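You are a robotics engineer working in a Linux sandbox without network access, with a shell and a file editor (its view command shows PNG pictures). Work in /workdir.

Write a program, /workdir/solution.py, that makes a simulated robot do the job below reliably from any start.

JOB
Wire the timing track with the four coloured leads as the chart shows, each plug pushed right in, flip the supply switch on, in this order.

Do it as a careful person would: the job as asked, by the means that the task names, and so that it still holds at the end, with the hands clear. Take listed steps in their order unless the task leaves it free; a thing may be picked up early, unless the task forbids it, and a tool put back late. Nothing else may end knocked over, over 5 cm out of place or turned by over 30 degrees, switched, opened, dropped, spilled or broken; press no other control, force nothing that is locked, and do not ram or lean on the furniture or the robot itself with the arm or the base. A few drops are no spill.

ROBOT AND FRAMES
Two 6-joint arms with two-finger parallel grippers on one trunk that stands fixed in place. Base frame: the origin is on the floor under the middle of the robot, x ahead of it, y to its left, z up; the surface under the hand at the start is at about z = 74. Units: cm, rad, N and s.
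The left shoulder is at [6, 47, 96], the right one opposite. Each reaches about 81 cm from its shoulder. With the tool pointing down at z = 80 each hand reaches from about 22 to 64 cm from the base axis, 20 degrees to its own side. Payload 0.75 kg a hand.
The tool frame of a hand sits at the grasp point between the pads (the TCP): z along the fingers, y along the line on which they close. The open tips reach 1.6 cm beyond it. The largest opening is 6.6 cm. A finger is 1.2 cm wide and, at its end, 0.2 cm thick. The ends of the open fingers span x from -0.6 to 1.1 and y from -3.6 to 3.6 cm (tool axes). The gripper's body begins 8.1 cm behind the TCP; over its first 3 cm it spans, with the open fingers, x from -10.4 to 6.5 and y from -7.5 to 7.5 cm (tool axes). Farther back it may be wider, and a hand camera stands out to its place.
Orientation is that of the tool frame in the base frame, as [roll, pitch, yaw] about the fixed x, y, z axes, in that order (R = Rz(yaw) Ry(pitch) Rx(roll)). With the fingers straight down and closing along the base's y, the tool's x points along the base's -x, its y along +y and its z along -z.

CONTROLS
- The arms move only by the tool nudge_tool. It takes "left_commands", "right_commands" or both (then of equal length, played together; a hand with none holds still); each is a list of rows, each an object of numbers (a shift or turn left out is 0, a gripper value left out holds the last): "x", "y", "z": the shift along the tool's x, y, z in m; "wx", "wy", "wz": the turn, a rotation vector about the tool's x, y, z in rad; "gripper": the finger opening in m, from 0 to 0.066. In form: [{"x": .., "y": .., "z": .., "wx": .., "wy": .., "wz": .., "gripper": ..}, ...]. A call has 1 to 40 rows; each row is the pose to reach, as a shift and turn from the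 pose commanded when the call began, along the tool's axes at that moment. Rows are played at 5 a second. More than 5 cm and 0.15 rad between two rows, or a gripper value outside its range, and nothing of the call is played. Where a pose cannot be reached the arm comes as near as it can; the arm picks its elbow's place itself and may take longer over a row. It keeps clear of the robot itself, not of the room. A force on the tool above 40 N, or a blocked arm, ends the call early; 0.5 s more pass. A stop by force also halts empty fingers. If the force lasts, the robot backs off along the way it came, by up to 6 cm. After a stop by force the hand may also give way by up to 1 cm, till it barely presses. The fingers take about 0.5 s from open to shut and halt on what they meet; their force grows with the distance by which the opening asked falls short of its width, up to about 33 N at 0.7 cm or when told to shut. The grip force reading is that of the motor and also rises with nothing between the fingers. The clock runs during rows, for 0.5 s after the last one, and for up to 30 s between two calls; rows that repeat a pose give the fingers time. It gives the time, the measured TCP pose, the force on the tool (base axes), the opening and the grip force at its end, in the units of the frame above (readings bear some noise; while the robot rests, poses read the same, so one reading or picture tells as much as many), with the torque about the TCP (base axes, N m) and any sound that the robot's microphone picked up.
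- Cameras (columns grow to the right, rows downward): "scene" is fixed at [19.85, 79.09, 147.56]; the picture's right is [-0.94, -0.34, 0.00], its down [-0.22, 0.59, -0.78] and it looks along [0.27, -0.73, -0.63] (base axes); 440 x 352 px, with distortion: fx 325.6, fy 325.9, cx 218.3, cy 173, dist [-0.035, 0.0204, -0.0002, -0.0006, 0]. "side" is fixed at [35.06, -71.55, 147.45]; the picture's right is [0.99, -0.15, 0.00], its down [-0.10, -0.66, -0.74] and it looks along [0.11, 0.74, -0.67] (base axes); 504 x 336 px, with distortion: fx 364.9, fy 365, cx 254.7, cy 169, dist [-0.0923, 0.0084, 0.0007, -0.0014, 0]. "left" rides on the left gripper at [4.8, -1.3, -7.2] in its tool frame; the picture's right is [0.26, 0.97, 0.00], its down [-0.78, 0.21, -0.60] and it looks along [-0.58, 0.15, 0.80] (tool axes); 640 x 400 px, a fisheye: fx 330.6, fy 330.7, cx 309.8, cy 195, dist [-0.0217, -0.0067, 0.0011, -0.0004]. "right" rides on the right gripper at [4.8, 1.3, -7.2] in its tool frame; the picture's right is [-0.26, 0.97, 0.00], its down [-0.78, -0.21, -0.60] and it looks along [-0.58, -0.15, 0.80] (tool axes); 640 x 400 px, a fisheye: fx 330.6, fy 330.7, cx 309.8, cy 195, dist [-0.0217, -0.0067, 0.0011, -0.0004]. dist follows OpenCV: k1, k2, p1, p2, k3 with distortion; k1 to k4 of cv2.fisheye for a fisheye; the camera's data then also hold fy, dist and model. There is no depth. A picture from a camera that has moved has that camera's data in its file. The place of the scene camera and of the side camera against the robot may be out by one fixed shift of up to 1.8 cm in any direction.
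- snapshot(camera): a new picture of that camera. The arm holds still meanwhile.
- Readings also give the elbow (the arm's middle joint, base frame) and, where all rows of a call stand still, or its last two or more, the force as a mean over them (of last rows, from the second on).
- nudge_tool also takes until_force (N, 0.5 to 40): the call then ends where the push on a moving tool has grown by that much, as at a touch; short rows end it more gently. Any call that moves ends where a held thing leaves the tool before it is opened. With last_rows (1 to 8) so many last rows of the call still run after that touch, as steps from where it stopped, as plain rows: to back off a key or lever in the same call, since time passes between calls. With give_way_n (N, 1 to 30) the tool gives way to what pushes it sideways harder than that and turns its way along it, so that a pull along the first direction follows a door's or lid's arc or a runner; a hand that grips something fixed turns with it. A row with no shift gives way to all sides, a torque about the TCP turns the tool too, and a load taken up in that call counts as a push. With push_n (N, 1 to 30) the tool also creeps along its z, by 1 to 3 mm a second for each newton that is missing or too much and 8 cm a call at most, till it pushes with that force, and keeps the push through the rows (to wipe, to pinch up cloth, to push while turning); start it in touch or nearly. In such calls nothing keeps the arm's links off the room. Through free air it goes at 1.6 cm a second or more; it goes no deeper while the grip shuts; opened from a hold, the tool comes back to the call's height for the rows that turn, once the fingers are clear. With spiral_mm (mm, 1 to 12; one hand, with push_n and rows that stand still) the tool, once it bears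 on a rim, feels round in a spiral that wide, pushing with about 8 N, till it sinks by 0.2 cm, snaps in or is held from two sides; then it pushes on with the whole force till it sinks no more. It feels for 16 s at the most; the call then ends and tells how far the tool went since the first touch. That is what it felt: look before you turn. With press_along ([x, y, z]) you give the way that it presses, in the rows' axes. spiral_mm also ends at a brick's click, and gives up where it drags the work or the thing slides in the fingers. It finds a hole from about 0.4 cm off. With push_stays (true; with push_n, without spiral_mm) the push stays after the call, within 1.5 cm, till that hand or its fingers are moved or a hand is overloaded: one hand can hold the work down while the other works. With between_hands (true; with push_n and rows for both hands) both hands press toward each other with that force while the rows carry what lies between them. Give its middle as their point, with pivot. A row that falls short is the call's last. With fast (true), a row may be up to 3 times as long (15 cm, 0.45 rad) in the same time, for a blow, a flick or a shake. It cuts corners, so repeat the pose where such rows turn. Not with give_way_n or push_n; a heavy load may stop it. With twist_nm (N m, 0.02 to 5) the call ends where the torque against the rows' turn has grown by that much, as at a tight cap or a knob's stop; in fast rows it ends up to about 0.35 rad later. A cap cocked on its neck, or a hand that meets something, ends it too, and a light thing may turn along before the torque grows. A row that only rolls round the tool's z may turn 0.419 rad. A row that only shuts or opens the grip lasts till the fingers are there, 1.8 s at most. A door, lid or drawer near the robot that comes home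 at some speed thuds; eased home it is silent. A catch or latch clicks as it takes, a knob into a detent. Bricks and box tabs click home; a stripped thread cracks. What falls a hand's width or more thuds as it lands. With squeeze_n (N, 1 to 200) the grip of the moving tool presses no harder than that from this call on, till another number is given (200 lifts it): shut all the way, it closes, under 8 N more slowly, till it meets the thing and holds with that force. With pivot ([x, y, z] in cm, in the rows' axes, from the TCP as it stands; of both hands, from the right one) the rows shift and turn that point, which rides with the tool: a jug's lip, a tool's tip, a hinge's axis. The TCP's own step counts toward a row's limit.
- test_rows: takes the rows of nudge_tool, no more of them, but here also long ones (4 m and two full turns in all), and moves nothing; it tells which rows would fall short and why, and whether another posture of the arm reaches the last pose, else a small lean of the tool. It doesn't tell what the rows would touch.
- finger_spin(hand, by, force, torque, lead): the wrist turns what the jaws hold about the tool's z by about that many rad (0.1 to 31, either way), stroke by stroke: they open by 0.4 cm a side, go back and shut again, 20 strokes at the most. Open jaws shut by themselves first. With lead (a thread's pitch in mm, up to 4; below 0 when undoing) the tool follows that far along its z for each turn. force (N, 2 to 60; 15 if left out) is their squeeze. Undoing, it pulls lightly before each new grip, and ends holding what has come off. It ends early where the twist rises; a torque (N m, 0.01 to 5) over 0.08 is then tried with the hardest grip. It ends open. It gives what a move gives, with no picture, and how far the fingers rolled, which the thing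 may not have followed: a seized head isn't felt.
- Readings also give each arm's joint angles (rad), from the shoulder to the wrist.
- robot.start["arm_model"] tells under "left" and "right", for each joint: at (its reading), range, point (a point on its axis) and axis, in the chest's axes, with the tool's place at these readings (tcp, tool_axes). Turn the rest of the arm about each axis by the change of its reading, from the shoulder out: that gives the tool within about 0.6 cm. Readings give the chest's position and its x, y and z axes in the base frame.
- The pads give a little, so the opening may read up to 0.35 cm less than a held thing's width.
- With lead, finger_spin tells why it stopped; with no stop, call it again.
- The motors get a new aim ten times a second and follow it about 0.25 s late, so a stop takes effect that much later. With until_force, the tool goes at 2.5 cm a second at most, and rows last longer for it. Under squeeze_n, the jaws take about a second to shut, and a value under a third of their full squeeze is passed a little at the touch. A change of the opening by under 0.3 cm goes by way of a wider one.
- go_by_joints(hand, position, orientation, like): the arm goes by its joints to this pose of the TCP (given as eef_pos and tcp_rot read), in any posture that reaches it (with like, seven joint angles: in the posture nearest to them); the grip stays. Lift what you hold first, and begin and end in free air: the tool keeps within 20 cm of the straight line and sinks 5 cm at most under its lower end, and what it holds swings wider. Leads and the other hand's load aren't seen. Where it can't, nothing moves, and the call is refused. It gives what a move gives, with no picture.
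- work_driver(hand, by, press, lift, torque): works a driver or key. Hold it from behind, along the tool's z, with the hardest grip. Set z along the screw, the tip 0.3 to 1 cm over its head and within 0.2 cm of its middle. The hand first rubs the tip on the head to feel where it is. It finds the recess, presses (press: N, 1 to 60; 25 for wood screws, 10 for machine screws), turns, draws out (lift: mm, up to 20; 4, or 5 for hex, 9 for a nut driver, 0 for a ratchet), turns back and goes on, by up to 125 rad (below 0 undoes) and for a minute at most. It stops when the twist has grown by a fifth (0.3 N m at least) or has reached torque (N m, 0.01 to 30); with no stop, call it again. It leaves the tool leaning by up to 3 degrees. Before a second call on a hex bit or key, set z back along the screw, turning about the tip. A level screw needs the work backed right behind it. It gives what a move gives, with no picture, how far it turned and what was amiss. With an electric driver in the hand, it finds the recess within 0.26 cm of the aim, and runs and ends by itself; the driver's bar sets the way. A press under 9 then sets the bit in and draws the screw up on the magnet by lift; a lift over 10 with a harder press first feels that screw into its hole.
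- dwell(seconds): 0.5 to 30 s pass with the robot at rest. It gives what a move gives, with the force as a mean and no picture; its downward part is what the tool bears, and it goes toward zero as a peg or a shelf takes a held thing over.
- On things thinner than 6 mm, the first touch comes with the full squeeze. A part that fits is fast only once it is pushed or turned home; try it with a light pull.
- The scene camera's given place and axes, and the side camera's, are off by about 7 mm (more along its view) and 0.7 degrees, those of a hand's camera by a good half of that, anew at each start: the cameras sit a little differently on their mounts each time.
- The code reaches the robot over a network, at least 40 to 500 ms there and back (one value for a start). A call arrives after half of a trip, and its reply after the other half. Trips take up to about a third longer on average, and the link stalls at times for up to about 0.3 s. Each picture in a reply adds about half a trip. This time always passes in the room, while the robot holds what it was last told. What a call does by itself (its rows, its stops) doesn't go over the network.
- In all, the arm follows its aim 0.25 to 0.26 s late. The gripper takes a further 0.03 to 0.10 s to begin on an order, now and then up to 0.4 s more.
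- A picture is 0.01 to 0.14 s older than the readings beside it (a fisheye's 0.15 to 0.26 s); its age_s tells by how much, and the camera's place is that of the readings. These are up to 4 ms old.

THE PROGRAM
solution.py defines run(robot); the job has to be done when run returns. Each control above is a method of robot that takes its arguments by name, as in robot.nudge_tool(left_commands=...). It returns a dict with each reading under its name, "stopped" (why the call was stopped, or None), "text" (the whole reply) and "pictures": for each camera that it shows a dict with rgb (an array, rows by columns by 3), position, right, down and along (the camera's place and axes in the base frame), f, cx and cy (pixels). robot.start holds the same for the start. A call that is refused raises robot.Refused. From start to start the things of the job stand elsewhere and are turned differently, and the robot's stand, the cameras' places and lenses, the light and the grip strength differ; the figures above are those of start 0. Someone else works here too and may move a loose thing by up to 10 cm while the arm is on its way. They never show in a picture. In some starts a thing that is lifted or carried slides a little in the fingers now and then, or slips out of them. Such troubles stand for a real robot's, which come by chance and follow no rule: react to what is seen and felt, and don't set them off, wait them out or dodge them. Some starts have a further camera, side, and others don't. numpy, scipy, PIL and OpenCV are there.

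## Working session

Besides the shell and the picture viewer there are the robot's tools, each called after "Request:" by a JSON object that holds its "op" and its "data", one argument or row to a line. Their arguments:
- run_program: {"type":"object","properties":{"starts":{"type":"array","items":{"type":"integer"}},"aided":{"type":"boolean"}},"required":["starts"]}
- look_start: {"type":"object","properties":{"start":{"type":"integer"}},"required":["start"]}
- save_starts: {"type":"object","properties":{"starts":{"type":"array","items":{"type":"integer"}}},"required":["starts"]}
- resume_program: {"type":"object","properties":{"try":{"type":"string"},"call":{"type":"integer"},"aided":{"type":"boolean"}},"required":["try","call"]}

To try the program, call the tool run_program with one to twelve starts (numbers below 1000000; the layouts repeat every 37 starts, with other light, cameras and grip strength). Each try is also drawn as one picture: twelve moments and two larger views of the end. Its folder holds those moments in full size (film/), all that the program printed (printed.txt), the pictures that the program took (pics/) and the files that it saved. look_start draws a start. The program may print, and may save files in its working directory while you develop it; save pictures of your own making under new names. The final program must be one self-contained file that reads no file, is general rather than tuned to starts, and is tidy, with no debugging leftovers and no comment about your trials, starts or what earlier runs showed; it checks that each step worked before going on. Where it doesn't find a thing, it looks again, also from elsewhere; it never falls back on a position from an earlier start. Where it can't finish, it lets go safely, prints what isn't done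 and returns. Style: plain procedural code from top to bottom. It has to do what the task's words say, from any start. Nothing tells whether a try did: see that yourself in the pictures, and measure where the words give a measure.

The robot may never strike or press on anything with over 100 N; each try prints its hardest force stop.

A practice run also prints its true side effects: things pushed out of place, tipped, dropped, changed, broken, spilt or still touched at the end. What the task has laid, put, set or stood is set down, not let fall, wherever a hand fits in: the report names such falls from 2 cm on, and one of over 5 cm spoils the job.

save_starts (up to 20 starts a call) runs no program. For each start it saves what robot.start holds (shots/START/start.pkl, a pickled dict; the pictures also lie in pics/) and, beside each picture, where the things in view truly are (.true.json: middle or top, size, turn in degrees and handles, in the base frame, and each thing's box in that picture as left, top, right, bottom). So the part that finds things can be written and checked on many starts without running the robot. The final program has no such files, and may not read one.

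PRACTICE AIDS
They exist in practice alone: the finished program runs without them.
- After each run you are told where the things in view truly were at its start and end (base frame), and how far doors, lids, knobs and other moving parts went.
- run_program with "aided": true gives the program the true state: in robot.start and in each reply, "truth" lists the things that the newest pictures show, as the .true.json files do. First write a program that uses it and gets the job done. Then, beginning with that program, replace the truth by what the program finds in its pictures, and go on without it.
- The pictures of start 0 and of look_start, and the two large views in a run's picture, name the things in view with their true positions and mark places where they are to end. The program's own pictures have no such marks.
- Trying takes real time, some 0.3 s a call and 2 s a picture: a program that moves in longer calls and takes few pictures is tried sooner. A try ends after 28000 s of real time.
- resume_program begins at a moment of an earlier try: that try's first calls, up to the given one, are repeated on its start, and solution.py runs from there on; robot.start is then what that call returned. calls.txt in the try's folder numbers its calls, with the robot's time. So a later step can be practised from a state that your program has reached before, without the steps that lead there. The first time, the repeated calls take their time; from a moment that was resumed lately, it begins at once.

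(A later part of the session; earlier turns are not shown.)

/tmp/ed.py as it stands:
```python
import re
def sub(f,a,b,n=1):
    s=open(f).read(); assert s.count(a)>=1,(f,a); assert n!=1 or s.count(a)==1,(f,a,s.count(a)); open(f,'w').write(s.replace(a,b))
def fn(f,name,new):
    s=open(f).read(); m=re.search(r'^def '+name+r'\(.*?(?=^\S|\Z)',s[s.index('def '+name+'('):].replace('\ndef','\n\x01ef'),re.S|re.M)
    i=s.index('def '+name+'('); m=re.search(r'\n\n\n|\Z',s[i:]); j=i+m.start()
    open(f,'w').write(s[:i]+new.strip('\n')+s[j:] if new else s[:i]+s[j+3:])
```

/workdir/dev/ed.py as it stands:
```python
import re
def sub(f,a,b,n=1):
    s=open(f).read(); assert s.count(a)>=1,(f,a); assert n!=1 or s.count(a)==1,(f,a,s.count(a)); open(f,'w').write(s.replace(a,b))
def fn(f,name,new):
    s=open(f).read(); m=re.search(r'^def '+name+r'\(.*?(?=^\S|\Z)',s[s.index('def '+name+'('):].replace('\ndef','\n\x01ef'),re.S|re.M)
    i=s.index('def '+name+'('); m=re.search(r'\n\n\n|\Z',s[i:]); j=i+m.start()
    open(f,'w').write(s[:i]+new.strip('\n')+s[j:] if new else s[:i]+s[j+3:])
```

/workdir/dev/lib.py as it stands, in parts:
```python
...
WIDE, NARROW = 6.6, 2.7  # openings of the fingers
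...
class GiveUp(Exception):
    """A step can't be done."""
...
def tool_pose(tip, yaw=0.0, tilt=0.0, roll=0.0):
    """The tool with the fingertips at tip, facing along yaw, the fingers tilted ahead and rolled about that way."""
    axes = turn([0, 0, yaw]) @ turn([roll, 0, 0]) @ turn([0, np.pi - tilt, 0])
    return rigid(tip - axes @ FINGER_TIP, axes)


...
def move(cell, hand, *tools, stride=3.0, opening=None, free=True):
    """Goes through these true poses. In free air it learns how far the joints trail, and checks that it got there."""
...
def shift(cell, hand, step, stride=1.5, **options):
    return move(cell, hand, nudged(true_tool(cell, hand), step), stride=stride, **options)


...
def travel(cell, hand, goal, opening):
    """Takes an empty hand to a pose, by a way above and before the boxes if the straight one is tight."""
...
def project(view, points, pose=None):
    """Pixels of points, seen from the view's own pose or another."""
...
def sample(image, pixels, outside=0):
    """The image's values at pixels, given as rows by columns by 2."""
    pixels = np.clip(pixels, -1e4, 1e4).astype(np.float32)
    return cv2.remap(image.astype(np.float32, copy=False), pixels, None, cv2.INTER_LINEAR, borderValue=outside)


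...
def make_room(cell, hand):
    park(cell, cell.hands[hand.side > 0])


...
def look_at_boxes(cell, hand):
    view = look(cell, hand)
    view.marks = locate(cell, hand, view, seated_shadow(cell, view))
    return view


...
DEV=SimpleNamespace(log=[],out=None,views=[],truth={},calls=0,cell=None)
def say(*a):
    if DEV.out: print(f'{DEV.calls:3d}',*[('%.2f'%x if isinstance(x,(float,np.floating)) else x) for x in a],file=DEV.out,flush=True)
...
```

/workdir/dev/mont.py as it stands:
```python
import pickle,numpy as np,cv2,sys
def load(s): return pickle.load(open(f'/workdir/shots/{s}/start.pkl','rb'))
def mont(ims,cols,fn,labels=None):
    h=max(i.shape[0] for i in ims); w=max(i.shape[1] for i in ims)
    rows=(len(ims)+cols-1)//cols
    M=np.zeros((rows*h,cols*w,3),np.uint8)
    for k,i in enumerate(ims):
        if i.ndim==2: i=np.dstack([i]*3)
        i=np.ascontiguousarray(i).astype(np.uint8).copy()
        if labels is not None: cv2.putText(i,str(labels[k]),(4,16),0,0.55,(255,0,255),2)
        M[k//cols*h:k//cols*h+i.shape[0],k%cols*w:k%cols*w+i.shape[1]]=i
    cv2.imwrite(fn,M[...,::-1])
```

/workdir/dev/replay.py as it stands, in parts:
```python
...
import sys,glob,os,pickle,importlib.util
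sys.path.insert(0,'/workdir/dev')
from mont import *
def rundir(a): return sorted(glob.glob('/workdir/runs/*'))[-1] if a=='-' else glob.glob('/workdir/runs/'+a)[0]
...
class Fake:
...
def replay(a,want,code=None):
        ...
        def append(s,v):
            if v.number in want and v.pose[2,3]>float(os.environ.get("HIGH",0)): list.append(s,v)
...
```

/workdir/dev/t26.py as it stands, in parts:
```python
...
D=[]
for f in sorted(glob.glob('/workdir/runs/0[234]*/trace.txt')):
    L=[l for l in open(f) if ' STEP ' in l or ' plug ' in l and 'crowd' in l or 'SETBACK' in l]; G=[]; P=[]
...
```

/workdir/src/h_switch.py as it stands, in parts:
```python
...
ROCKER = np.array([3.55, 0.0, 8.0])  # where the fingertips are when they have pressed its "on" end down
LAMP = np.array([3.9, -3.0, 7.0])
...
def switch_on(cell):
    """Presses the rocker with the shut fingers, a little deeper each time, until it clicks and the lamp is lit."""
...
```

View /workdir/view/b.png

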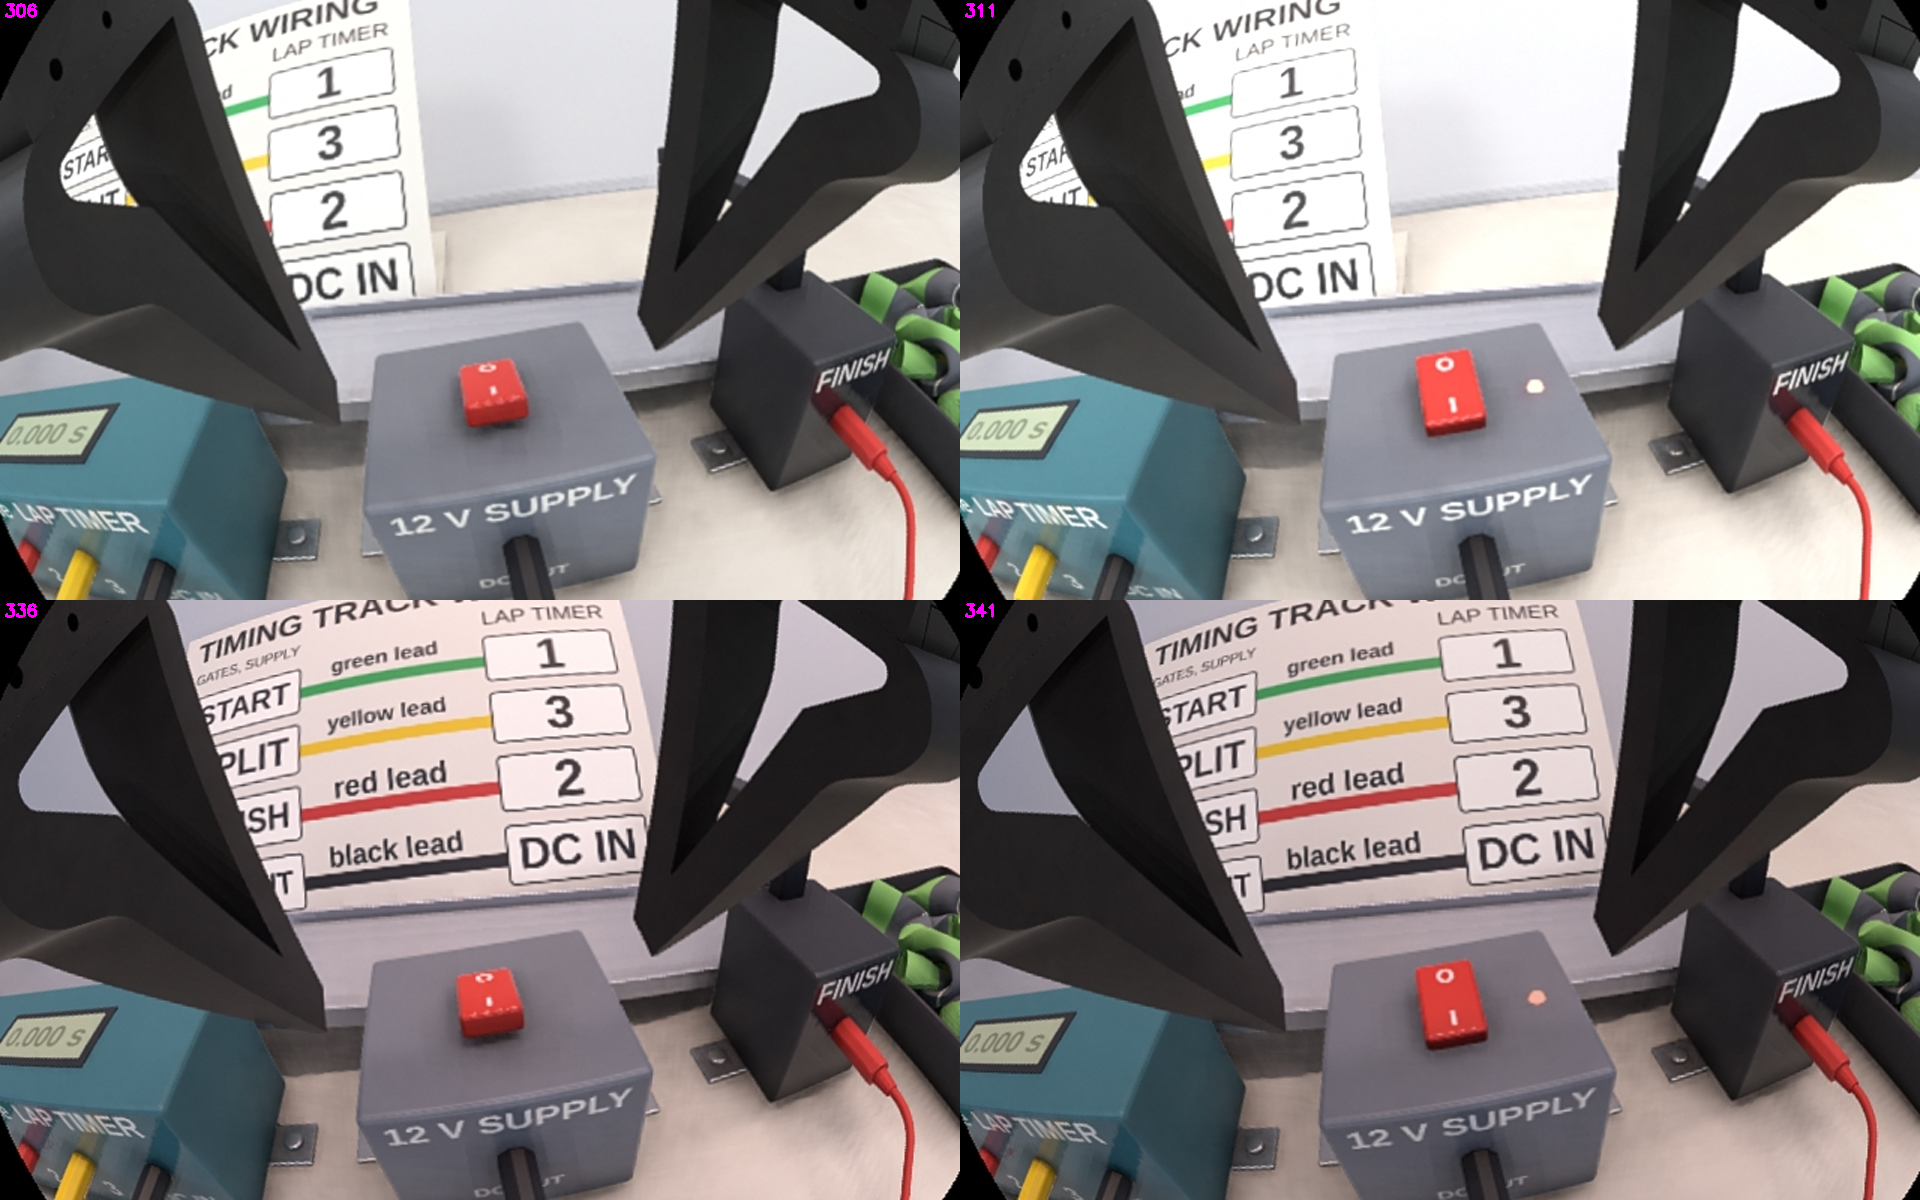

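```bash
cd /workdir; ls runs | tr '\n' ' '; du -sh runs; df -h . | tail -1; cat > dev/t30.py <<'E'
import sys,re,glob,pickle
sys.path.insert(0,'/workdir/dev')
from replay import *
a=sys.argv[1]; d=rundir(a)
want=[int(l.split()[0]) for l in open(d+'/trace.txt') if ' lamp ' in l]
m=replay(a,set(want)); out=[]
for v in m.DEV.views:
    x, y = np.mgrid[-1.2:1.2:25j, -0.9:0.9:19j]
    patch = m.sample(v.rgb, m.project(v, m.LAMP + np.dstack([x, y, 0 * x])))
    out.append((a,v.number,patch))
pickle.dump(out,open('/tmp/lamp_%s.pkl'%a,'wb'))
E
for r in 264 280 291 278 283 293; do timeout 300 python3 dev/t30.py 039_start$r >/dev/null 2>&1; done; ls /tmp/lamp_*
```

```text
003_start0 004_start0 005_start0 006_start0 007_start0 008_start0 009_start0 009_start26 010_start5 011_start42 011_start63 012_start42 013_start42 014_start42 015_start42 016_start63 017_start42 018_start42 019_start41 019_start43 020_start100 020_start79 021_start79 022_start79 023_start110 023_start79 024_start130 024_start132 024_start133 024_start134 024_start135 024_start140 025_start133 026_start133 027_start140 028_start140 029_start133 030_start140 031_start150 031_start151 031_start155 031_start156 031_start159 031_start163 031_start175 031_start177 031_start178 031_start179 031_start181 031_start184 032_start185 032_start186 032_start189 032_start191 032_start194 032_start195 032_start197 032_start198 032_start199 032_start201 032_start202 032_start203 033_start150 034_start222 034_start223 034_start226 034_start228 034_start231 034_start232 034_start234 034_start235 034_start236 034_start238 034_start239 034_start240 039_start264 039_start278 039_start279 039_start280 039_start281 039_start282 039_start283 039_start284 039_start285 039_start287 039_start291 039_start293 7.6G	runs
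/dev/vda        252G  9.7G   72G  12% /
/tmp/lamp_039_start264.pkl
/tmp/lamp_039_start278.pkl
/tmp/lamp_039_start280.pkl
/tmp/lamp_039_start283.pkl
/tmp/lamp_039_start291.pkl
/tmp/lamp_039_start293.pkl
```

```bash
cd /workdir; for r in 034_start222 034_start223 034_start226 034_start228 034_start231 034_start232 034_start235 034_start236 034_start238 034_start239 034_start240 039_start279 039_start281 039_start282 039_start284 039_start285 039_start287; do timeout 100 python3 dev/t30.py $r >/dev/null 2>&1; [ $SECONDS -gt 480 ] && break; done; python3 - <<'E'
import glob,pickle,numpy as np
for f in sorted(glob.glob('/tmp/lamp_*.pkl')):
    s=''
    for a,n,p in pickle.load(open(f,'rb')):
        p=p.reshape(-1,3); med=np.median(p,0); r=(p/med); o=np.argsort(-r[:,0])[8]
        s+=f' | {med.round()} {r[o].round(2)} {np.sum((r[:,0]>1.35)&(r[:,1]>1.15))}'
    print(a[9:],s.replace('. ',' ').replace('.]',']')[:200])
E
```

```text
222  | [120 118 124] [1.02 1.01 1.01] 0 | [122 116 121] [2.09 1.95 1.63] 42
264  | [131 131 142] [1.03 1.03 1.02] 0 | [151 147 158] [1.69 1.73 1.52] 39 | [146 141 152] [1.75 1.8  1.55] 37 | [130 127 136] [1.88 1.85 1.55] 40
278  | [130 121 131] [1.03 1.03 1.02] 0 | [122 111 120] [1.99 1.61 1.31] 40
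280  | [149 147 153] [1.03 1.03 1.03] 0 | [148 141 146] [1.72 1.72 1.46] 37 | [149 142 147] [1.71 1.69 1.45] 39 | [157 149 155] [1.63 1.7  1.46] 37
283  | [124 122 129] [1.03 1.03 1.03] 0 | [127 121 128] [1.93 1.81 1.47] 40
291  | [157 152 158] [1.02 1.02 1.02] 0 | [166 156 162] [1.54 1.62 1.43] 37 | [155 146 152] [1.64 1.71 1.47] 39 | [163 154 160] [1.57 1.64 1.43] 38
293  | [147 146 153] [1.03 1.02 1.02] 0 | [134 129 134] [1.85 1.68 1.42] 39
```

```bash
cd /workdir/src; python3 - <<'E'
import sys; sys.path.insert(0,'/workdir/dev')
from ed import *
fn('h_switch.py','lamp_is_lit','''def look_at_switch(cell, hand):
    travel(cell, hand, tool_pose(ROCKER + [-4.5, 0, 4.5], 0.1, 0.45), WIDE)
    return look_at_boxes(cell, hand)


def lamp_is_lit(view):
    """Whether a spot at the lamp's place is brighter than the supply's top around it."""
    x, y = np.mgrid[-1.2:1.2:25j, -0.9:0.9:19j]
    patch = sample(view.rgb, project(view, LAMP + np.dstack([x, y, 0 * x]))).reshape(-1, 3)
    red, green, _ = (patch / np.median(patch, axis=0)).T
    say('lamp', np.sum((red > 1.18) & (green > 1.15)))  #D
    return np.sum((red > 1.18) & (green > 1.15)) > 12
''')
fn('h_switch.py','switch_on','''def switch_on(cell):
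    """Presses the rocker with the shut fingers, a little deeper each time, until it clicks and the lamp is lit."""
    hand = cell.hands[1]
    make_room(cell, hand)
    look_at_switch(cell, hand)
    for deepest in (0.7, 1.0, 1.3):
        move(cell, hand, tool_pose(ROCKER + [0, 0, 2.2], 0.1, 0.5), opening=0)
        with suppress(GiveUp):
            for depth in np.arange(-0.3, deepest, 0.3):
                if "click" in move(cell, hand, tool_pose(ROCKER - [0, 0, depth], 0.1, 0.5), stride=0.3, free=False):
                    break
        shift(cell, hand, [0, 0, 3], free=False)
        if lamp_is_lit(look_at_switch(cell, hand)):
            return
    raise GiveUp("the supply's lamp doesn't light")
''')
E
cd ..; dev/tr 039_start291 24 48; echo; dev/tr 039_start279 344 360
```

```text
 24 loc 0 [] [0. 0. 0.] [0. 0. 0.]
 24 plug yellow [-27.87 -19.62 0.59] ypr [-90.8 0. 1.2] 1.20 crowd 0.00
 24 plug yellow [-27.43 33.41 0.59] ypr [89.7 0.1 -1.5] 1.20 crowd 0.00
 24 plug black [-19.52 51.9 0.59] ypr [96.7 -0. -2.3] 1.20 crowd 0.00
 24 plug red [-15.9 33.13 0.59] ypr [92.1 0.1 -4.2] 1.20 crowd 0.00
 24 plug red [-13.09 -19.86 0.59] ypr [-87.1 -0.1 4.5] 1.19 crowd 0.00
 24 plug black [-20.02 -0.64 0.59] ypr [-105.5 0. 1.8] 1.19 crowd 0.00
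 24 plug green [-10.65 45.68 0.59] ypr [97.3 -0. 0.] 1.18 crowd 0.00
 24 plug green [-2.5 -6.87 0.59] ypr [-82.1 -0. 1.1] 1.18 crowd 0.00
 24 STEP START plug_in left [0.35 0. 0. 2.7 0.] START -0.0
 25 mv r 7 tip [-13.69 -21.06 29.] yaw 15 err [0.07 0.02 0.07] F [7. 4. 3.] w 6.61 
 26 mv l 31 tip [-9.89 40.58 6.44] yaw 98 err [0.13 -0.18 -0.04] F [-7. 5. 1.] w 2.72 
 27 loc 2 ['SPLIT'] [-0.13 0.11 -0.03] [-0.1 -0.1 0.2]
 27 sight [-10.32 43.55 0.59] ypr [99.5 1.8 1.7]
 28 mv l 4 tip [-10.23 43.34 1.91] yaw 99 err [0.07 -0.19 -0.07] F [1. -2. 4.] w 2.72 
 29 loc 6 ['START'] [0.03 -0.1 -0.07] [0.5 -0.5 0.1]
 29 match 0.99
 29 sight [-10.29 43.55 0.51] ypr [99.6 1.8 2.3]
 30 mv l 5 tip [-10.18 43.46 0.15] yaw 100 err [0.1 -0.07 0.21] F [2. -3. 7.] w 2.72 
 31 mv l 2 tip [-10.14 43.47 0.15] yaw 100 err [0.14 -0.07 0.46] F [-8. 4. 11.] w 2.65 
 32 loc 4 ['START'] [-0.02 -0.02 -0.02] [-0. -0.1 0.]
 32 match 0.91
 32 sight [-10.32 43.57 0.46] ypr [99.3 0.8 4.4]
 32 miss [-0.14 -0.13 -0.05]
 33 mv l 5 tip [-10.14 43.41 0.15] yaw 100 err [0.02 -0.04 0.02] F [3. -2. 2.] w 1.11 
 34 mv l 21 tip [-4.12 51.08 5.17] yaw 0 err [0.12 0.05 0.02] F [-7. 0. 2.] w 1.10 
 35 loc 9 ['SPLIT'] [0.13 0.04 0.04] [-0. -0.5 -0.2]
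 35 load [1.45 0.02 -1.73] ypr [0.3 17. 0.6] 0.86 at [-2.1 51.15 5.73] ypr [0.4 -3.5 0.4]
 36 mv l 5 tip [-2.9 50.93 3.74] yaw -0 err [0.01 -0.05 0.13] F [-8. 2. 1.] w 1.10 
 37 loc 9 ['START', 'SPLIT'] [-0.01 -0. -0.] [-0.1 -0.1 0.]
 37 load [1.46 0.02 -1.73] ypr [0.3 16.5 -0.2] 0.84 at [-0.99 50.94 4.14] ypr [0. -0.6 -0.5]
 38 mv l 6 tip [-2.09 51. 3.73] yaw -0 err [-0.06 0.01 0.11] F [-7. 2. 2.] w 1.10 
 38 line [-0. 0.01 0.11]
 39 mv l 8 tip [-1.28 51.01 3.59] yaw -0 err [0.77 -0.01 -0.03] F [-14. 1. 1.] w 1.10 {'push_n': 5} 
 40 mv l 3 tip [-0.32 51.03 3.66] yaw -1 err [1.77 -0.02 0.04] F [-5. 1. 4.] w 1.10 {'push_n': 12, 'spiral_mm': 1} stopped in row 3 (left hand): the force on the tool passed its limit at 40 
 41 mv l 0 tip [-0.33 51.03 3.67] yaw -1 err [1.76 -0.02 0.05] F [-3. 0. 1.] w 1.10 BY JOINTS 
 41 RESULT START left [-0.26 0.01 0.11] [0.54 0.01 -0.09] [1.5 0.03 -0.09] True
 42 mv l 5 tip [-0.35 50.99 3.7] yaw -0 err [-0.02 -0.04 0.03] F [-1. -0. -1.] w 2.40 
 43 mv l 5 tip [-1.91 51.08 9.36] yaw -0 err [-0.08 0.1 -0.15] F [9. -2. -3.] w 2.40 
 44 mv l 3 tip [-3.37 51. 9.19] yaw -0 err [-0.01 -0. 0.01] F [9. -2. -3.] w 4.00 
 45 loc 11 ['SPLIT'] [0.07 -0.08 0.03] [0. -0.1 0.2]
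 45 gap START -0.07 1.00 0.98
 46 mv l 11 tip [-21.23 23.16 31.95] yaw -15 err [-0.16 0.11 -0.03] F [-7. 11. -6.] w 6.60 
 47 mv l 0 tip [-21.25 23.14 31.94] yaw -15 err [-0.18 0.09 -0.04] F [1. -1. -1.] w 6.60 BY JOINTS 
 48 mv l 2 tip [-21.04 22.97 31.97] yaw -15 err [-0.04 -0.03 -0.03] F [-8. 10. -5.] w 6.60 

344 loc 0 [] [0. 0. 0.] [0. 0. 0.]
344 plug black [-5.69 25.33 0.59] ypr [49.7 -0.1 6.2] 1.19 crowd 0.00
344 plug yellow [-19.87 -3.14 0.59] ypr [-97.3 0. 7.] 1.16 crowd 0.09
344 STEP DC IN plug_in left [0.45 0. 0. 2.7 0.] DC IN -0.13962634015954636
345 mv r 7 tip [-14.23 -21.24 29.03] yaw 15 err [-0.03 -0.11 0.19] F [8. 4. 4.] w 6.60 
346 mv l 16 tip [-9.23 21.17 6.18] yaw 50 err [0.05 0.1 -0.01] F [-6. 11. 2.] w 2.69 
347 loc 12 ['DC IN', '3'] [0.04 0.05 0.] [0.4 0.1 0.1]
347 sight [-6.72 24.03 0.59] ypr [49.3 1.4 4.5]
348 mv l 4 tip [-6.99 23.81 2.06] yaw 49 err [-0.26 -0.22 0.03] F [-0. -2. 3.] w 2.70 
349 loc 6 ['3'] [0.01 0.04 -0.02] [0. -0. 0.]
349 match 0.92
349 sight [-6.72 24.01 0.61] ypr [49.6 1.7 0.6]
350 mv l 5 tip [-6.76 23.8 0.25] yaw 49 err [-0.04 -0.21 0.26] F [-10. 10. 7.] w 2.74 
351 mv l 2 tip [-6.75 23.79 0.24] yaw 49 err [-0.03 -0.21 0.5] F [-7. 6. 11.] w 2.78 
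352 loc 6 [] [-0.01 0.01 0.03] [0.1 -0.1 -0.1]
352 match 0.91
352 sight [-6.73 24.04 0.62] ypr [49.8 1.8 -1.5]
352 miss [-0.19 -0.12 0.02]
353 mv l 5 tip [-6.72 23.75 0.27] yaw 49 err [0.03 -0.06 0.01] F [5. -7. -0.] w 1.09 
354 mv l 16 tip [-5.01 15.48 4.28] yaw 5 err [0.79 1.75 -0.79] F [-9. 18. 1.] w 1.09 
355 mv l 0 tip [-4.78 15.78 4.24] yaw 5 err [1.01 2.04 -0.83] F [3. -3. -1.] w 1.09 BY JOINTS 
356 mv l 2 tip [-4.67 15.55 4.49] yaw 6 err [1.1 1.76 -0.6] F [1. 4. -6.] w 1.09 
356 SETBACK the left hand is held back
357 mv l 22 tip [-7.34 23.53 1.45] yaw 49 err [-0.56 -0.26 -0.3] F [-6. 5. 4.] w 1.08 
358 mv l 4 tip [-6.92 23.23 0.35] yaw 49 err [-0.16 -0.56 0.33] F [-8. 6. 6.] w 1.08 
359 mv l 5 tip [-7. 23.31 0.35] yaw 50 err [-0.08 0.07 0.01] F [-4. 6. -1.] w 2.36 
360 mv l 6 tip [-8.68 21.41 5.84] yaw 50 err [0.06 0.01 0.06] F [1. -1. -5.] w 2.37 
```

```bash
cd /workdir; cat src/a_model.py src/b_arm.py
```

```text
"""Wire the timing track as its chart shows, then switch the supply on.

Places are in cm, in the frame of the track's row of boxes: the origin lies on the table under
the supply's socket, x runs into the boxes, y along them to the left and z up. The hand cameras
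find this frame from the print on the boxes, which also calibrates the arms as they work.
A plug's frame sits in the middle of its body's front face, with x along the pin.
"""
from collections import Counter, namedtuple
from contextlib import suppress
from functools import lru_cache
from itertools import product
from types import SimpleNamespace

import cv2
import numpy as np
from numpy.linalg import inv, norm
from scipy import ndimage
from scipy.spatial.transform import Rotation

# ---------------------------------------------------------------- the things of the job

# The chart: for each lead its socket on the timer, and the one on a gate or the supply.
CHART = {"green": ("1", "START"), "black": ("DC IN", "DC OUT"), "red": ("2", "FINISH"), "yellow": ("3", "SPLIT")}
# Boxes: x of the front, y of the middle, width, height.
BOXES = {
    "START": (1.5, 51.0, 5.5, 7.5),
    "SPLIT": (1.5, 39.5, 5.5, 7.5),
    "timer": (0.0, 21.0, 19.9, 7.9),
    "supply": (0.0, 0.0, 8.8, 7.0),
    "FINISH": (1.5, -14.5, 5.5, 7.5),
}
# Sockets: box, y, radius of the hole.
SOCKETS = {
    "START": ("START", 51.0, 0.2),
    "SPLIT": ("SPLIT", 39.5, 0.2),
    "1": ("timer", 28.2, 0.2),
    "2": ("timer", 23.4, 0.2),
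    "3": ("timer", 18.6, 0.2),
    "DC IN": ("timer", 13.8, 0.3),
    "DC OUT": ("supply", 0.0, 0.3),
    "FINISH": ("FINISH", -14.5, 0.2),
}
SOCKET_Z = 4.0
BOX_DEPTH = 12.0
TABLE_HEIGHT = 74.0  # in the base frame
TABLE_X, TABLE_Y = (-31.0, 2.5), (-32.0, 57.5)  # the free table before the boxes
# What stands on the table, by its lowest and highest corner: the boxes, the arches, the switch, the track, a tray.
OBSTACLES = np.array(
    [[[x, y - width / 2, 0], [BOX_DEPTH, y + width / 2, height]] for x, y, width, height in BOXES.values()]
    + [[[7, BOXES[gate][1] - 0.8, 0], [25, BOXES[gate][1] + 0.8, height]]
       for gate, height in (("START", 17.1), ("SPLIT", 16.1), ("FINISH", 11.6))]
    + [[[2.5, -1.2, 0], [5.7, 1.2, 8.4]], [[9, -19, 0], [23, 56, 9]], [[-6, -41, 0], [14, -20.5, 5]]])
# Print on the fronts: box, text, y of its middle, z of its base line, height of a capital.
LABELS = [
    ("START", "START", 51.0, 6.05, 0.998),
    ("SPLIT", "SPLIT", 39.5, 5.99, 1.136),
    ("timer", "Skelvane", 25.76, 6.27, 1.113),
    ("timer", "LAP", 19.79, 6.27, 1.098),
    ("timer", "TIMER", 15.28, 6.27, 1.098),
    ("timer", "1", 28.2, 1.25, 1.166),
    ("timer", "2", 23.4, 1.25, 1.145),
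    ("timer", "3", 18.6, 1.25, 1.145),
    ("timer", "DC IN", 13.8, 1.41, 0.846),
    ("supply", "12 V SUPPLY", 0.0, 5.65, 0.831),
    ("supply", "DC OUT", 0.0, 1.52, 0.594),
    ("FINISH", "FINISH", -14.5, 6.06, 0.984),
]
# The print's letters, 40 units high: width, and the strokes' middle lines.
GLYPHS = {
    " ": (16, ""),
    "1": (32, "8,32 18,37 17,3|8,3 26,3"),
    "2": (32, "6,32 12,37 21,37 26,32 24,24 8,9 5,3 26,3"),
    "3": (32, "6,32 11,37 21,37 26,30 21,23 15,21 22,19 26,12 23,5 13,3 6,8"),
    "A": (42, "6,3 21,39 36,3|12,14 30,13"),
    "C": (42, "35,31 31,36 21,37 10,34 6,20 10,7 21,2 31,5 35,10"),
    "D": (42, "8,3 8,37 24,36 33,31 36,18 32,7 20,3 8,3"),
    "E": (39, "32,37 8,36 8,3 33,3|8,20 30,20"),
    "F": (36, "8,3 8,36 30,37|8,18 29,18"),
    "H": (42, "8,3 8,37|34,2 34,37|7,21 35,21"),
    "I": (16, "8,3 8,37"),
    "L": (36, "8,37 8,3 30,3"),
    "M": (48, "7,3 9,38 24,4 39,38 41,3"),
    "N": (42, "7,3 8,38 33,2 34,37"),
    "O": (45, "22,38 10,33 6,19 10,7 22,2 34,6 40,19 35,33 22,38"),
    "P": (39, "8,3 8,37 26,36 33,32 32,22 26,17 8,17"),
    "R": (42, "8,3 8,36 26,37 34,33 35,26 29,19 8,18|24,18 35,2"),
    "S": (39, "31,33 26,37 16,37 10,35 7,29 10,24 31,17 33,11 30,5 22,2 13,3 6,8"),
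    "T": (36, "4,37 31,37|18,37 18,3"),
    "U": (42, "8,37 8,11 12,5 21,2 29,5 34,10 34,37"),
    "V": (39, "6,37 20,1 34,37"),
    "Y": (39, "6,38 19,17 32,38|20,19 19,3"),
    "a": (32, "8,25 16,29 24,25 26,4 29,3|24,17 7,14 6,5 13,2 24,8"),
    "e": (32, "6,16 27,17 23,26 16,28 9,25 5,16 9,5 17,2 24,5"),
    "k": (32, "8,38 7,3|24,27 9,12|17,17 26,3"),
    "l": (16, "8,38 8,3"),
    "n": (36, "8,28 8,3|9,23 19,28 26,27 28,21 28,3"),
    "v": (32, "5,27 16,1 27,28"),
}
KERNING = {"TA": -5, "LY": -6}
PRINT_SCALE = 25  # pixels a cm in the drawings of the fronts

PLUG_RADIUS, BODY_LENGTH, SLEEVE_LENGTH = 0.593, 3.0, 0.9
GRIP_POINT = np.array([-1.8, 0.0, 0.0])
PLUG_TAIL = np.array([-BODY_LENGTH - SLEEVE_LENGTH, 0.0, 0.0])
LEAD_LENGTH = 45.3
# Pins: length, radius.
PINS = {"green": (1.4, 0.175), "yellow": (1.4, 0.175), "red": (1.4, 0.175), "black": (0.95, 0.275)}

# ---------------------------------------------------------------- the robot's hands

MOVING_JOINTS = [0, 1, 3, 4, 5, 6]
WIDE, NARROW = 6.6, 2.7  # openings of the fingers
# Points of a finger in tool axes, with y counted outward from half the opening.
FINGER_TIP = np.array([0.49, 0.0, 1.55])
FINGER_EDGES = np.array([
    [[-1.78, 0.47, -3.2], [-0.05, 0.0, 1.55]],
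    [[-0.05, 0.0, 1.55], [1.03, 0.0, 1.55]],
    [[0.9, 0.24, 1.59], [1.59, 1.65, -1.78]],
])
FINGER_PARTS = [
    np.array([[-0.05, 0.0, 1.55], [1.03, 0.0, 1.55], [-0.05, 0.15, 1.55], [1.0, 0.15, 1.55], [-2.45, 0.65, -5.05],
              [-2.45, 2.54, -5.05], [1.9, 0.57, -3.69], [1.85, 1.9, -3.0], [1.9, 2.54, -3.69]]),
    np.array([[x, y, z] for x, z in ((1.9, -3.69), (2.72, -4.6), (2.89, -5.02), (2.61, -5.58), (1.23, -8.0),
                                     (-2.45, -8.0), (-2.45, -5.05)) for y in (0.108 * (1.55 - z), 2.54)]),
]
# The rest of a hand, by lowest and highest corner: the fingers' rail, the wrist, and a camera on either side.
HAND_PARTS = np.array([[[-2.5, -7.5, -9.7], [1.5, 7.5, -7.3]], [[-3.5, -3.5, -20], [3.5, 3.5, -9.7]],
                       [[-11.5, -2.4, -13.5], [-3.5, 2.4, -10]], [[2.5, -3.0, -10.5], [6.5, 3.0, -7]]])
TRUNK_FRONT, TRUNK_TOP = 17.8, 83.6  # in the base frame: the robot keeps its hands out of this


class GiveUp(Exception):
    """A step can't be done."""


# ---------------------------------------------------------------- poses

ABOUT_TURN = np.diag([-1.0, -1.0, 1.0, 1.0])


def turn(vector):
    return cv2.Rodrigues(np.asarray(vector, float))[0]


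def rigid(position=(0, 0, 0), rotation=(0, 0, 0)):
    """A 4 x 4 pose from a position and a rotation vector or matrix."""
    pose = np.eye(4)
    pose[:3, :3] = turn(rotation) if np.ndim(rotation) == 1 else Rotation.from_matrix(rotation).as_matrix()
    pose[:3, 3] = position
    return pose


def carry(pose, points):
    return np.asarray(points, float) @ pose[:3, :3].T + pose[:3, 3]


def nudged(pose, step):
    """The pose shifted by step[:3] and turned about its own origin by step[3:], in the outer axes."""
    out = pose.copy()
    out[:3, 3] += step[:3]
    if len(step) > 3:
        out[:3, :3] = turn(step[3:]) @ pose[:3, :3]
    return out


def step_between(start, end):
    return np.r_[end[:3, 3] - start[:3, 3], Rotation.from_matrix(end[:3, :3] @ start[:3, :3].T).as_rotvec()]


def cross_matrix(v):
    return np.cross(np.eye(3), v)


def wrapped(angle):
    return (angle + np.pi) % (2 * np.pi) - np.pi


def tool_pose(tip, yaw=0.0, tilt=0.0, roll=0.0):
    """The tool with the fingertips at tip, facing along yaw, the fingers tilted ahead and rolled about that way."""
    axes = turn([0, 0, yaw]) @ turn([roll, 0, 0]) @ turn([0, np.pi - tilt, 0])
    return rigid(tip - axes @ FINGER_TIP, axes)


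def facing(tool):
    return np.arctan2(-tool[1, 0], -tool[0, 0])


def heading(plug):
    return np.arctan2(plug[1, 0], plug[0, 0])


def socket_place(name):
    box, y, _ = SOCKETS[name]
    return np.array([BOXES[box][0], y, SOCKET_Z])


def colour_for(socket):
    return next(colour for colour, sockets in CHART.items() if socket in sockets)


# ---------------------------------------------------------------- arms

OFFSET_SPREAD = np.radians([1.2, 1.0, 1.2, 3.0, 3.0, 4.0])
PLAY_SPREAD = np.array([0.2, 0.2, 0.2, 0.01, 0.01, 0.01])
# How far (rad) the joints come to rest behind their command, by weight and friction: turning forward, turning back.
LAGS = np.array([[3.5, -9, 1, 1, 1, 5], [-4.5, -34, -15.5, -1, -2, -5]]) / 1000
COMPLIANCE = np.array([10, 3.7, 3.7, 12, 8, 45]) / 1000  # of the joints, in rad for a N m


def set_up(robot):
    """All that is known about the robot and the table.

    cell.state holds the place and turn of the boxes in the base frame and, for each arm, the offsets
    of its joint readings and the play that is left over at the tool; cell.cov is its covariance.
    """
    cell = SimpleNamespace(robot=robot, hands=[], state=np.zeros(28), fronts=draw_fronts(), seated={},
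                           unchecked=[], popped=False, tries=Counter(), misses=Counter(), pulled=[], stops=0,
                           on_top=None, chance=np.random.default_rng(0))
    cell.cov = np.diag(np.r_[2.0, 2.0, 0.7, 0.02, OFFSET_SPREAD, PLAY_SPREAD, OFFSET_SPREAD, PLAY_SPREAD] ** 2)
    chest = rigid(robot.start["chest position"], np.transpose(robot.start["chest axes"]))
    for name, side, slot in (("left", 1, 4), ("right", -1, 16)):
        model = robot.start["arm_model"][name]
        at, limits, points, axes = (np.array(model[key])[MOVING_JOINTS] for key in ("at", "range", "point", "axis"))
        cell.hands.append(SimpleNamespace(
            name=name, side=side, offsets=slice(slot, slot + 6), play=slice(slot + 6, slot + 12),
            at=at, limits=limits, points=carry(chest, points),
            axes=axes / norm(axes, axis=1)[:, None] @ chest[:3, :3].T,
            home=chest @ rigid(model["tcp"], np.transpose(model["tool_axes"])), read=None, load=None,
            lags=LAGS.copy(), ways=np.zeros(6)))
    take_readings(cell, robot.start)
    for hand in cell.hands:
        hand.aim = hand.read
        hand.mount = inv(hand.read) @ given_pose(robot.start["pictures"][hand.name])
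    return cell


def take_readings(cell, reply):
    """Notes the readings. What is known of an arm's play fades as the arm moves. A pop is a plug coming out."""
    if "pop" in str(reply.get("heard")):
        cell.popped = True
        cell.unchecked += [socket for socket in cell.seated if socket not in cell.unchecked]
    for hand in cell.hands:
        turned = Rotation.from_euler("xyz", reply[hand.name + "_tcp_rot"]).as_matrix()
        read = rigid(reply[hand.name + "_eef_pos"], turned)
        if hand.read is not None:
            step = step_between(hand.read, read)
            kept = np.exp(-norm(step[:3]) / 30 - norm(step[3:]))
            cell.state[hand.play] *= kept
            cell.cov[hand.play] *= kept
            cell.cov[:, hand.play] *= kept
            cell.cov[hand.play, hand.play] += (1 - kept ** 2) * np.diag(PLAY_SPREAD ** 2)
        hand.read = read
        rounded = np.array(reply[hand.name + "_joint angles"])[MOVING_JOINTS]
        fine = solve_joints(hand, read, rounded)
        hand.joints = rounded if fine is None else fine
        hand.width = reply[hand.name + "_gripper_width"]
        hand.force = np.array(reply[hand.name + "_contact_force"])


def forward(hand, joints):
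    """The tool's pose in the base frame at these joint angles, and the joints' axes and points."""
    rotation, shift, axes, points = np.eye(3), np.zeros(3), [], []
    for axis, point, angle in zip(hand.axes, hand.points, joints - hand.at):
        axes.append(rotation @ axis)
        points.append(rotation @ point + shift)
        rotation = rotation @ turn(axis * angle)
        shift = points[-1] - rotation @ point
    pose = rigid(shift)
    pose[:3, :3] = rotation
    return pose @ hand.home, np.array(axes), np.array(points)


def solve_joints(hand, pose, joints):
    """The joint angles nearest to the given ones for a pose in the base frame, or None."""
    for _ in range(40):
        now, axes, points = forward(hand, joints)
        weight = np.array([1, 1, 1, 20, 20, 20])
        error = step_between(now, pose) * weight
        if norm(error) < 1e-3:
            return joints
        jacobian = np.c_[np.cross(axes, now[:3, 3] - points), axes].T * weight[:, None]
        step = np.linalg.solve(jacobian.T @ jacobian + 0.05 * np.eye(6), jacobian.T @ error)
        joints = joints + step * min(1.0, 0.35 / abs(step).max())
    return None


def boxes_in_base(state):
    return rigid(state[:3], [0, 0, state[3]])


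def true_tool(cell, hand, state=None):
    """Where the tool truly is."""
    state = cell.state if state is None else state
    pose = forward(hand, hand.joints + state[hand.offsets])[0]
    return nudged(inv(boxes_in_base(state)) @ pose, state[hand.play])


def posture(cell, hand, tool, near=None):
    """The joint readings at which the tool truly has this pose, or None.

    They lie near the given ones, else the elbow is up and the wrist bent down.
    """
    pose = boxes_in_base(cell.state) @ nudged(tool, -cell.state[hand.play])
    if near is None:
        reach = pose[:3, 3] - hand.points[1]
        near = np.array([-hand.side * np.arctan2(reach[1], reach[0]), 0.6, 1.7, 0.0, 0.85, 0.0])
        start, axes, _ = forward(hand, near)
        near[5] = wrapped(facing(pose) - facing(start)) * np.sign(axes[5, 2])
    joints = solve_joints(hand, pose, near + cell.state[hand.offsets])
    return None if joints is None else wrapped(joints - cell.state[hand.offsets])


def ease(hand, joints):
    """How far (rad) the arm is from a joint's stop, a straight elbow or wrist, or the trunk; below 0 it's too near."""
    if joints is None:
        return -1.0
    to_stop = np.minimum(joints - hand.limits[:, 0], hand.limits[:, 1] - joints).min()
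    x, _, z = carry(forward(hand, joints)[0], hand_points(NARROW)).T
    to_trunk = np.maximum(x - TRUNK_FRONT, z - TRUNK_TOP).min()
    return min(to_stop - 0.06, (joints[2] - 0.5) / 2, joints[4] - 0.15, 1.9 - abs(joints[3]), (to_trunk - 0.7) / 30)


def line(start, end, stride=3.0, swing=None):
    """Poses on the straight way between two, turning about the vertical by swing (else the short way)."""
    if swing is None:
        swing = wrapped(facing(end) - facing(start))
    rest = step_between(start, nudged(end, [0, 0, 0, 0, 0, -swing]))
    count = int(np.ceil(max(norm(rest[:3]) / stride, (abs(swing) + norm(rest[3:])) / 0.13, 1)))
    return [nudged(nudged(start, rest * part), [0, 0, 0, 0, 0, swing * part])
            for part in np.arange(1, count + 1) / count]


def swing_between(cell, hand, start, end):
    """The turn about the vertical between two true poses, the way round that the wrist allows."""
    swing = wrapped(facing(end) - facing(start))
    first, last = posture(cell, hand, start), posture(cell, hand, end)
    if first is None or last is None:
        return swing
    by_joints = forward(hand, (first + last) / 2)[1][:, 2] @ (last - first)
    return by_joints + wrapped(swing - by_joints)


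def way_through(cell, hand, tools, stride=3.0):
    return [tool for start, end in zip(tools, tools[1:])
            for tool in line(start, end, stride, swing_between(cell, hand, start, end))]


def within_reach(cell, hand, *tools, margin=0.0):
    """Whether the arm can take these poses and the straight ways between them."""
    return (all(ease(hand, posture(cell, hand, tool)) >= margin for tool in tools)
            and all(ease(hand, posture(cell, hand, tool)) > -0.03 for tool in way_through(cell, hand, tools)[::2]))


def lag_scale(hand, joints):
    """The shoulder's lag grows with the reach."""
    return np.r_[1, norm((forward(hand, joints)[0][:3, 3] - hand.points[1])[:2]) / 50, 1, 1, 1, 1]


def aim_for(hand, joints):
    """The pose to command so that the joints, turning the way they do, come to rest at these angles."""
    lags = (hand.lags[0] * (1 + hand.ways) + hand.lags[1] * (1 - hand.ways)) / 2
    return forward(hand, joints + lags * lag_scale(hand, joints))[0]


def realign(cell, hand):
    """Commands the hand's present pose in absolute terms, as rows count from a pose that a stop leaves unknown."""
    hand.ways = np.zeros(6)
    hand.aim = aim_for(hand, hand.joints)
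    try:
        reply = cell.robot.go_by_joints(
            hand=hand.name, position=hand.aim[:3, 3].tolist(), like=np.insert(hand.joints, 2, 0.0).tolist(),
            orientation=Rotation.from_matrix(hand.aim[:3, :3]).as_euler("xyz").tolist())
    except cell.robot.Refused:
        hand.aim = hand.read
    else:
        take_readings(cell, reply)
        trace_move(cell, hand, reply, 0, 'BY JOINTS')  #D


def play(cell, hand, aims, opening, wait):
    """Commands these poses in turn, and the opening after a wait of some rows. Gives the last reply's text."""
    aims = [aim for start, end in zip([hand.aim] + aims, aims) for aim in line(start, end, 4.8)]
    for first in range(0, len(aims), 40):
        rows = []
        for aim in aims[first:first + 40]:
            step = step_between(np.eye(4), inv(hand.aim) @ aim) / [100, 100, 100, 1, 1, 1]
            rows.append(dict(zip(("x", "y", "z", "wx", "wy", "wz"), map(float, step))))
            if opening is not None and len(rows) > wait:
                rows[-1]["gripper"] = min(float(opening) / 100, 0.066)
        try:
            reply = cell.robot.nudge_tool(**{hand.name + "_commands": rows})
        except cell.robot.Refused as reason:
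            raise GiveUp(f"a move was refused: {reason}") from reason
        hand.aim = aim
        take_readings(cell, reply)
        trace_move(cell, hand, reply, len(rows), '')  #D
        if reply["stopped"]:
            cell.stops += 1
            realign(cell, hand)
            raise GiveUp(f"the {hand.name} hand was stopped: {reply['stopped']}")
        if "out of reach" in reply["text"]:
            realign(cell, hand)
    return reply["text"]


def steer(cell, hand, path, opening=None, wait=0):
    """Leads the joints through these angles, against their friction. Gives the text of the reply."""
    aims = []
    for before, joints in zip([hand.joints] + path, path):
        hand.ways = np.clip(hand.ways + (joints - before) / 0.001, -1, 1)
        aims.append(aim_for(hand, joints))
    hand.target = path[-1]  #D
    return play(cell, hand, aims + aims[-1:], opening, wait)


def joint_path(cell, hand, tools, stride):
    """The joint angles on straight ways through true poses. A stretch out of reach is bridged by the joints."""
    path, skipped = [hand.joints], 0
    for tool in way_through(cell, hand, [true_tool(cell, hand), *tools], stride):
        joints = posture(cell, hand, tool, path[-1])
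        skipped += 1
        if ease(hand, joints) > -0.035 and abs(joints - path[-1]).max() < 0.6 * skipped:
            path += list(np.linspace(path[-1], joints, skipped + 1)[1:])
            skipped = 0
    if skipped:
        raise GiveUp(f"the {hand.name} arm doesn't reach that far")
    return path[1:]


def move(cell, hand, *tools, stride=3.0, opening=None, free=True):
    """Goes through these true poses. In free air it learns how far the joints trail, and checks that it got there."""
    start, path = hand.joints, joint_path(cell, hand, tools, stride)
    text = steer(cell, hand, path, opening)
    behind = (path[-1] - hand.joints) / lag_scale(hand, hand.joints)
    if free and abs(behind[:3]).max() < 0.015:
        turning = hand.ways * (abs(hand.ways) == 1) * (abs(path[-1] - start) > 0.002)
        hand.lags += (0.2 * abs(turning) + np.outer([0.1, -0.1], turning)) * np.clip(behind, -0.005, 0.005)
        hand.lags = np.clip(hand.lags, LAGS - 0.012, LAGS + 0.012)
    elif free:
        realign(cell, hand)
        if norm((true_tool(cell, hand) - tools[-1])[:3, 3]) < 2.5:
            text = move(cell, hand, tools[-1], stride=stride, free=False)
        if norm((true_tool(cell, hand) - tools[-1])[:3, 3]) > 1.3:
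            raise GiveUp(f"the {hand.name} hand is held back")
    return text


def shift(cell, hand, step, stride=1.5, **options):
    return move(cell, hand, nudged(true_tool(cell, hand), step), stride=stride, **options)


def yielding(cell, hand):
    """Which way the command must run ahead of the fingertips for them to bear straight on the boxes."""
    pose, axes, points = forward(hand, hand.joints)
    levers = np.cross(axes, carry(pose, FINGER_TIP) - points) @ boxes_in_base(cell.state)[:3, :3]
    way = levers.T @ (COMPLIANCE * levers[:, 0])
    return way / way[0]


def press(cell, hand, way, rows, **options):
    """Lets the robot press along a way by feel, after which the hand must be realigned. Gives the reply's text."""
    along = (true_tool(cell, hand)[:3, :3].T @ way / norm(way)).tolist()
    reply = cell.robot.nudge_tool(**{hand.name + "_commands": [{}] * rows}, press_along=along, **options)
    take_readings(cell, reply)
    trace_move(cell, hand, reply, rows, options)  #D
    return reply["text"]


def set_opening(cell, hand, opening):
    """Lets the arm relax where it is, then opens or shuts the fingers."""
    hand.ways = np.zeros(6)
    steer(cell, hand, [hand.joints] * 4, opening, wait=2)


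def distance_to_obstacles(points, seated=()):
    """How far points are from what stands on the table and from the plugs in these sockets."""
    plug = np.array([[-BODY_LENGTH - SLEEVE_LENGTH, -PLUG_RADIUS, -PLUG_RADIUS], [0, PLUG_RADIUS, PLUG_RADIUS]])
    boxes, points = np.array([*OBSTACLES, *(plug + socket_place(socket) for socket in seated)]), points[:, None]
    return norm(np.maximum(np.maximum(boxes[:, 0] - points, points - boxes[:, 1]), 0), axis=2).min(1)


@lru_cache
def hand_points(opening):
    points = [np.stack(np.meshgrid(*(np.linspace(low, high, int((high - low) / 1.5) + 2) for low, high in part.T)), -1)
              for part in HAND_PARTS]
    for part in FINGER_PARTS:
        for side in (1, -1):
            corners = finger_points(part, side, opening)
            points.append(np.linspace(corners, corners[2], 6))
    return np.vstack([part.reshape(-1, 3) for part in points])


def clearance(cell, tool, opening):
    return distance_to_obstacles(carry(tool, hand_points(round(opening, 1))), cell.seated).min()


def travel(cell, hand, goal, opening):
    """Takes an empty hand to a pose, by a way above and before the boxes if the straight one is tight."""
    start = true_tool(cell, hand)
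    wide = max(opening, hand.width)
    least = min(2.0, clearance(cell, start, wide), clearance(cell, goal, wide)) - 0.2
    for height, back in ((0, 9), (8, -8), (12, -14), (20, -18)):
        stops = [nudged(tool, [min(back - tool[0, 3], 0), 0, max(height - tool[2, 3], 0)]) for tool in (start, goal)]
        if all(clearance(cell, tool, wide) > least for tool in line(*stops, swing=swing_between(cell, hand, *stops))):
            break
    stops = [stop for stop, end in zip(stops, (start, goal)) if norm(stop - end) > 0]
    move(cell, hand, *stops, goal, stride=4.0, opening=opening)
```

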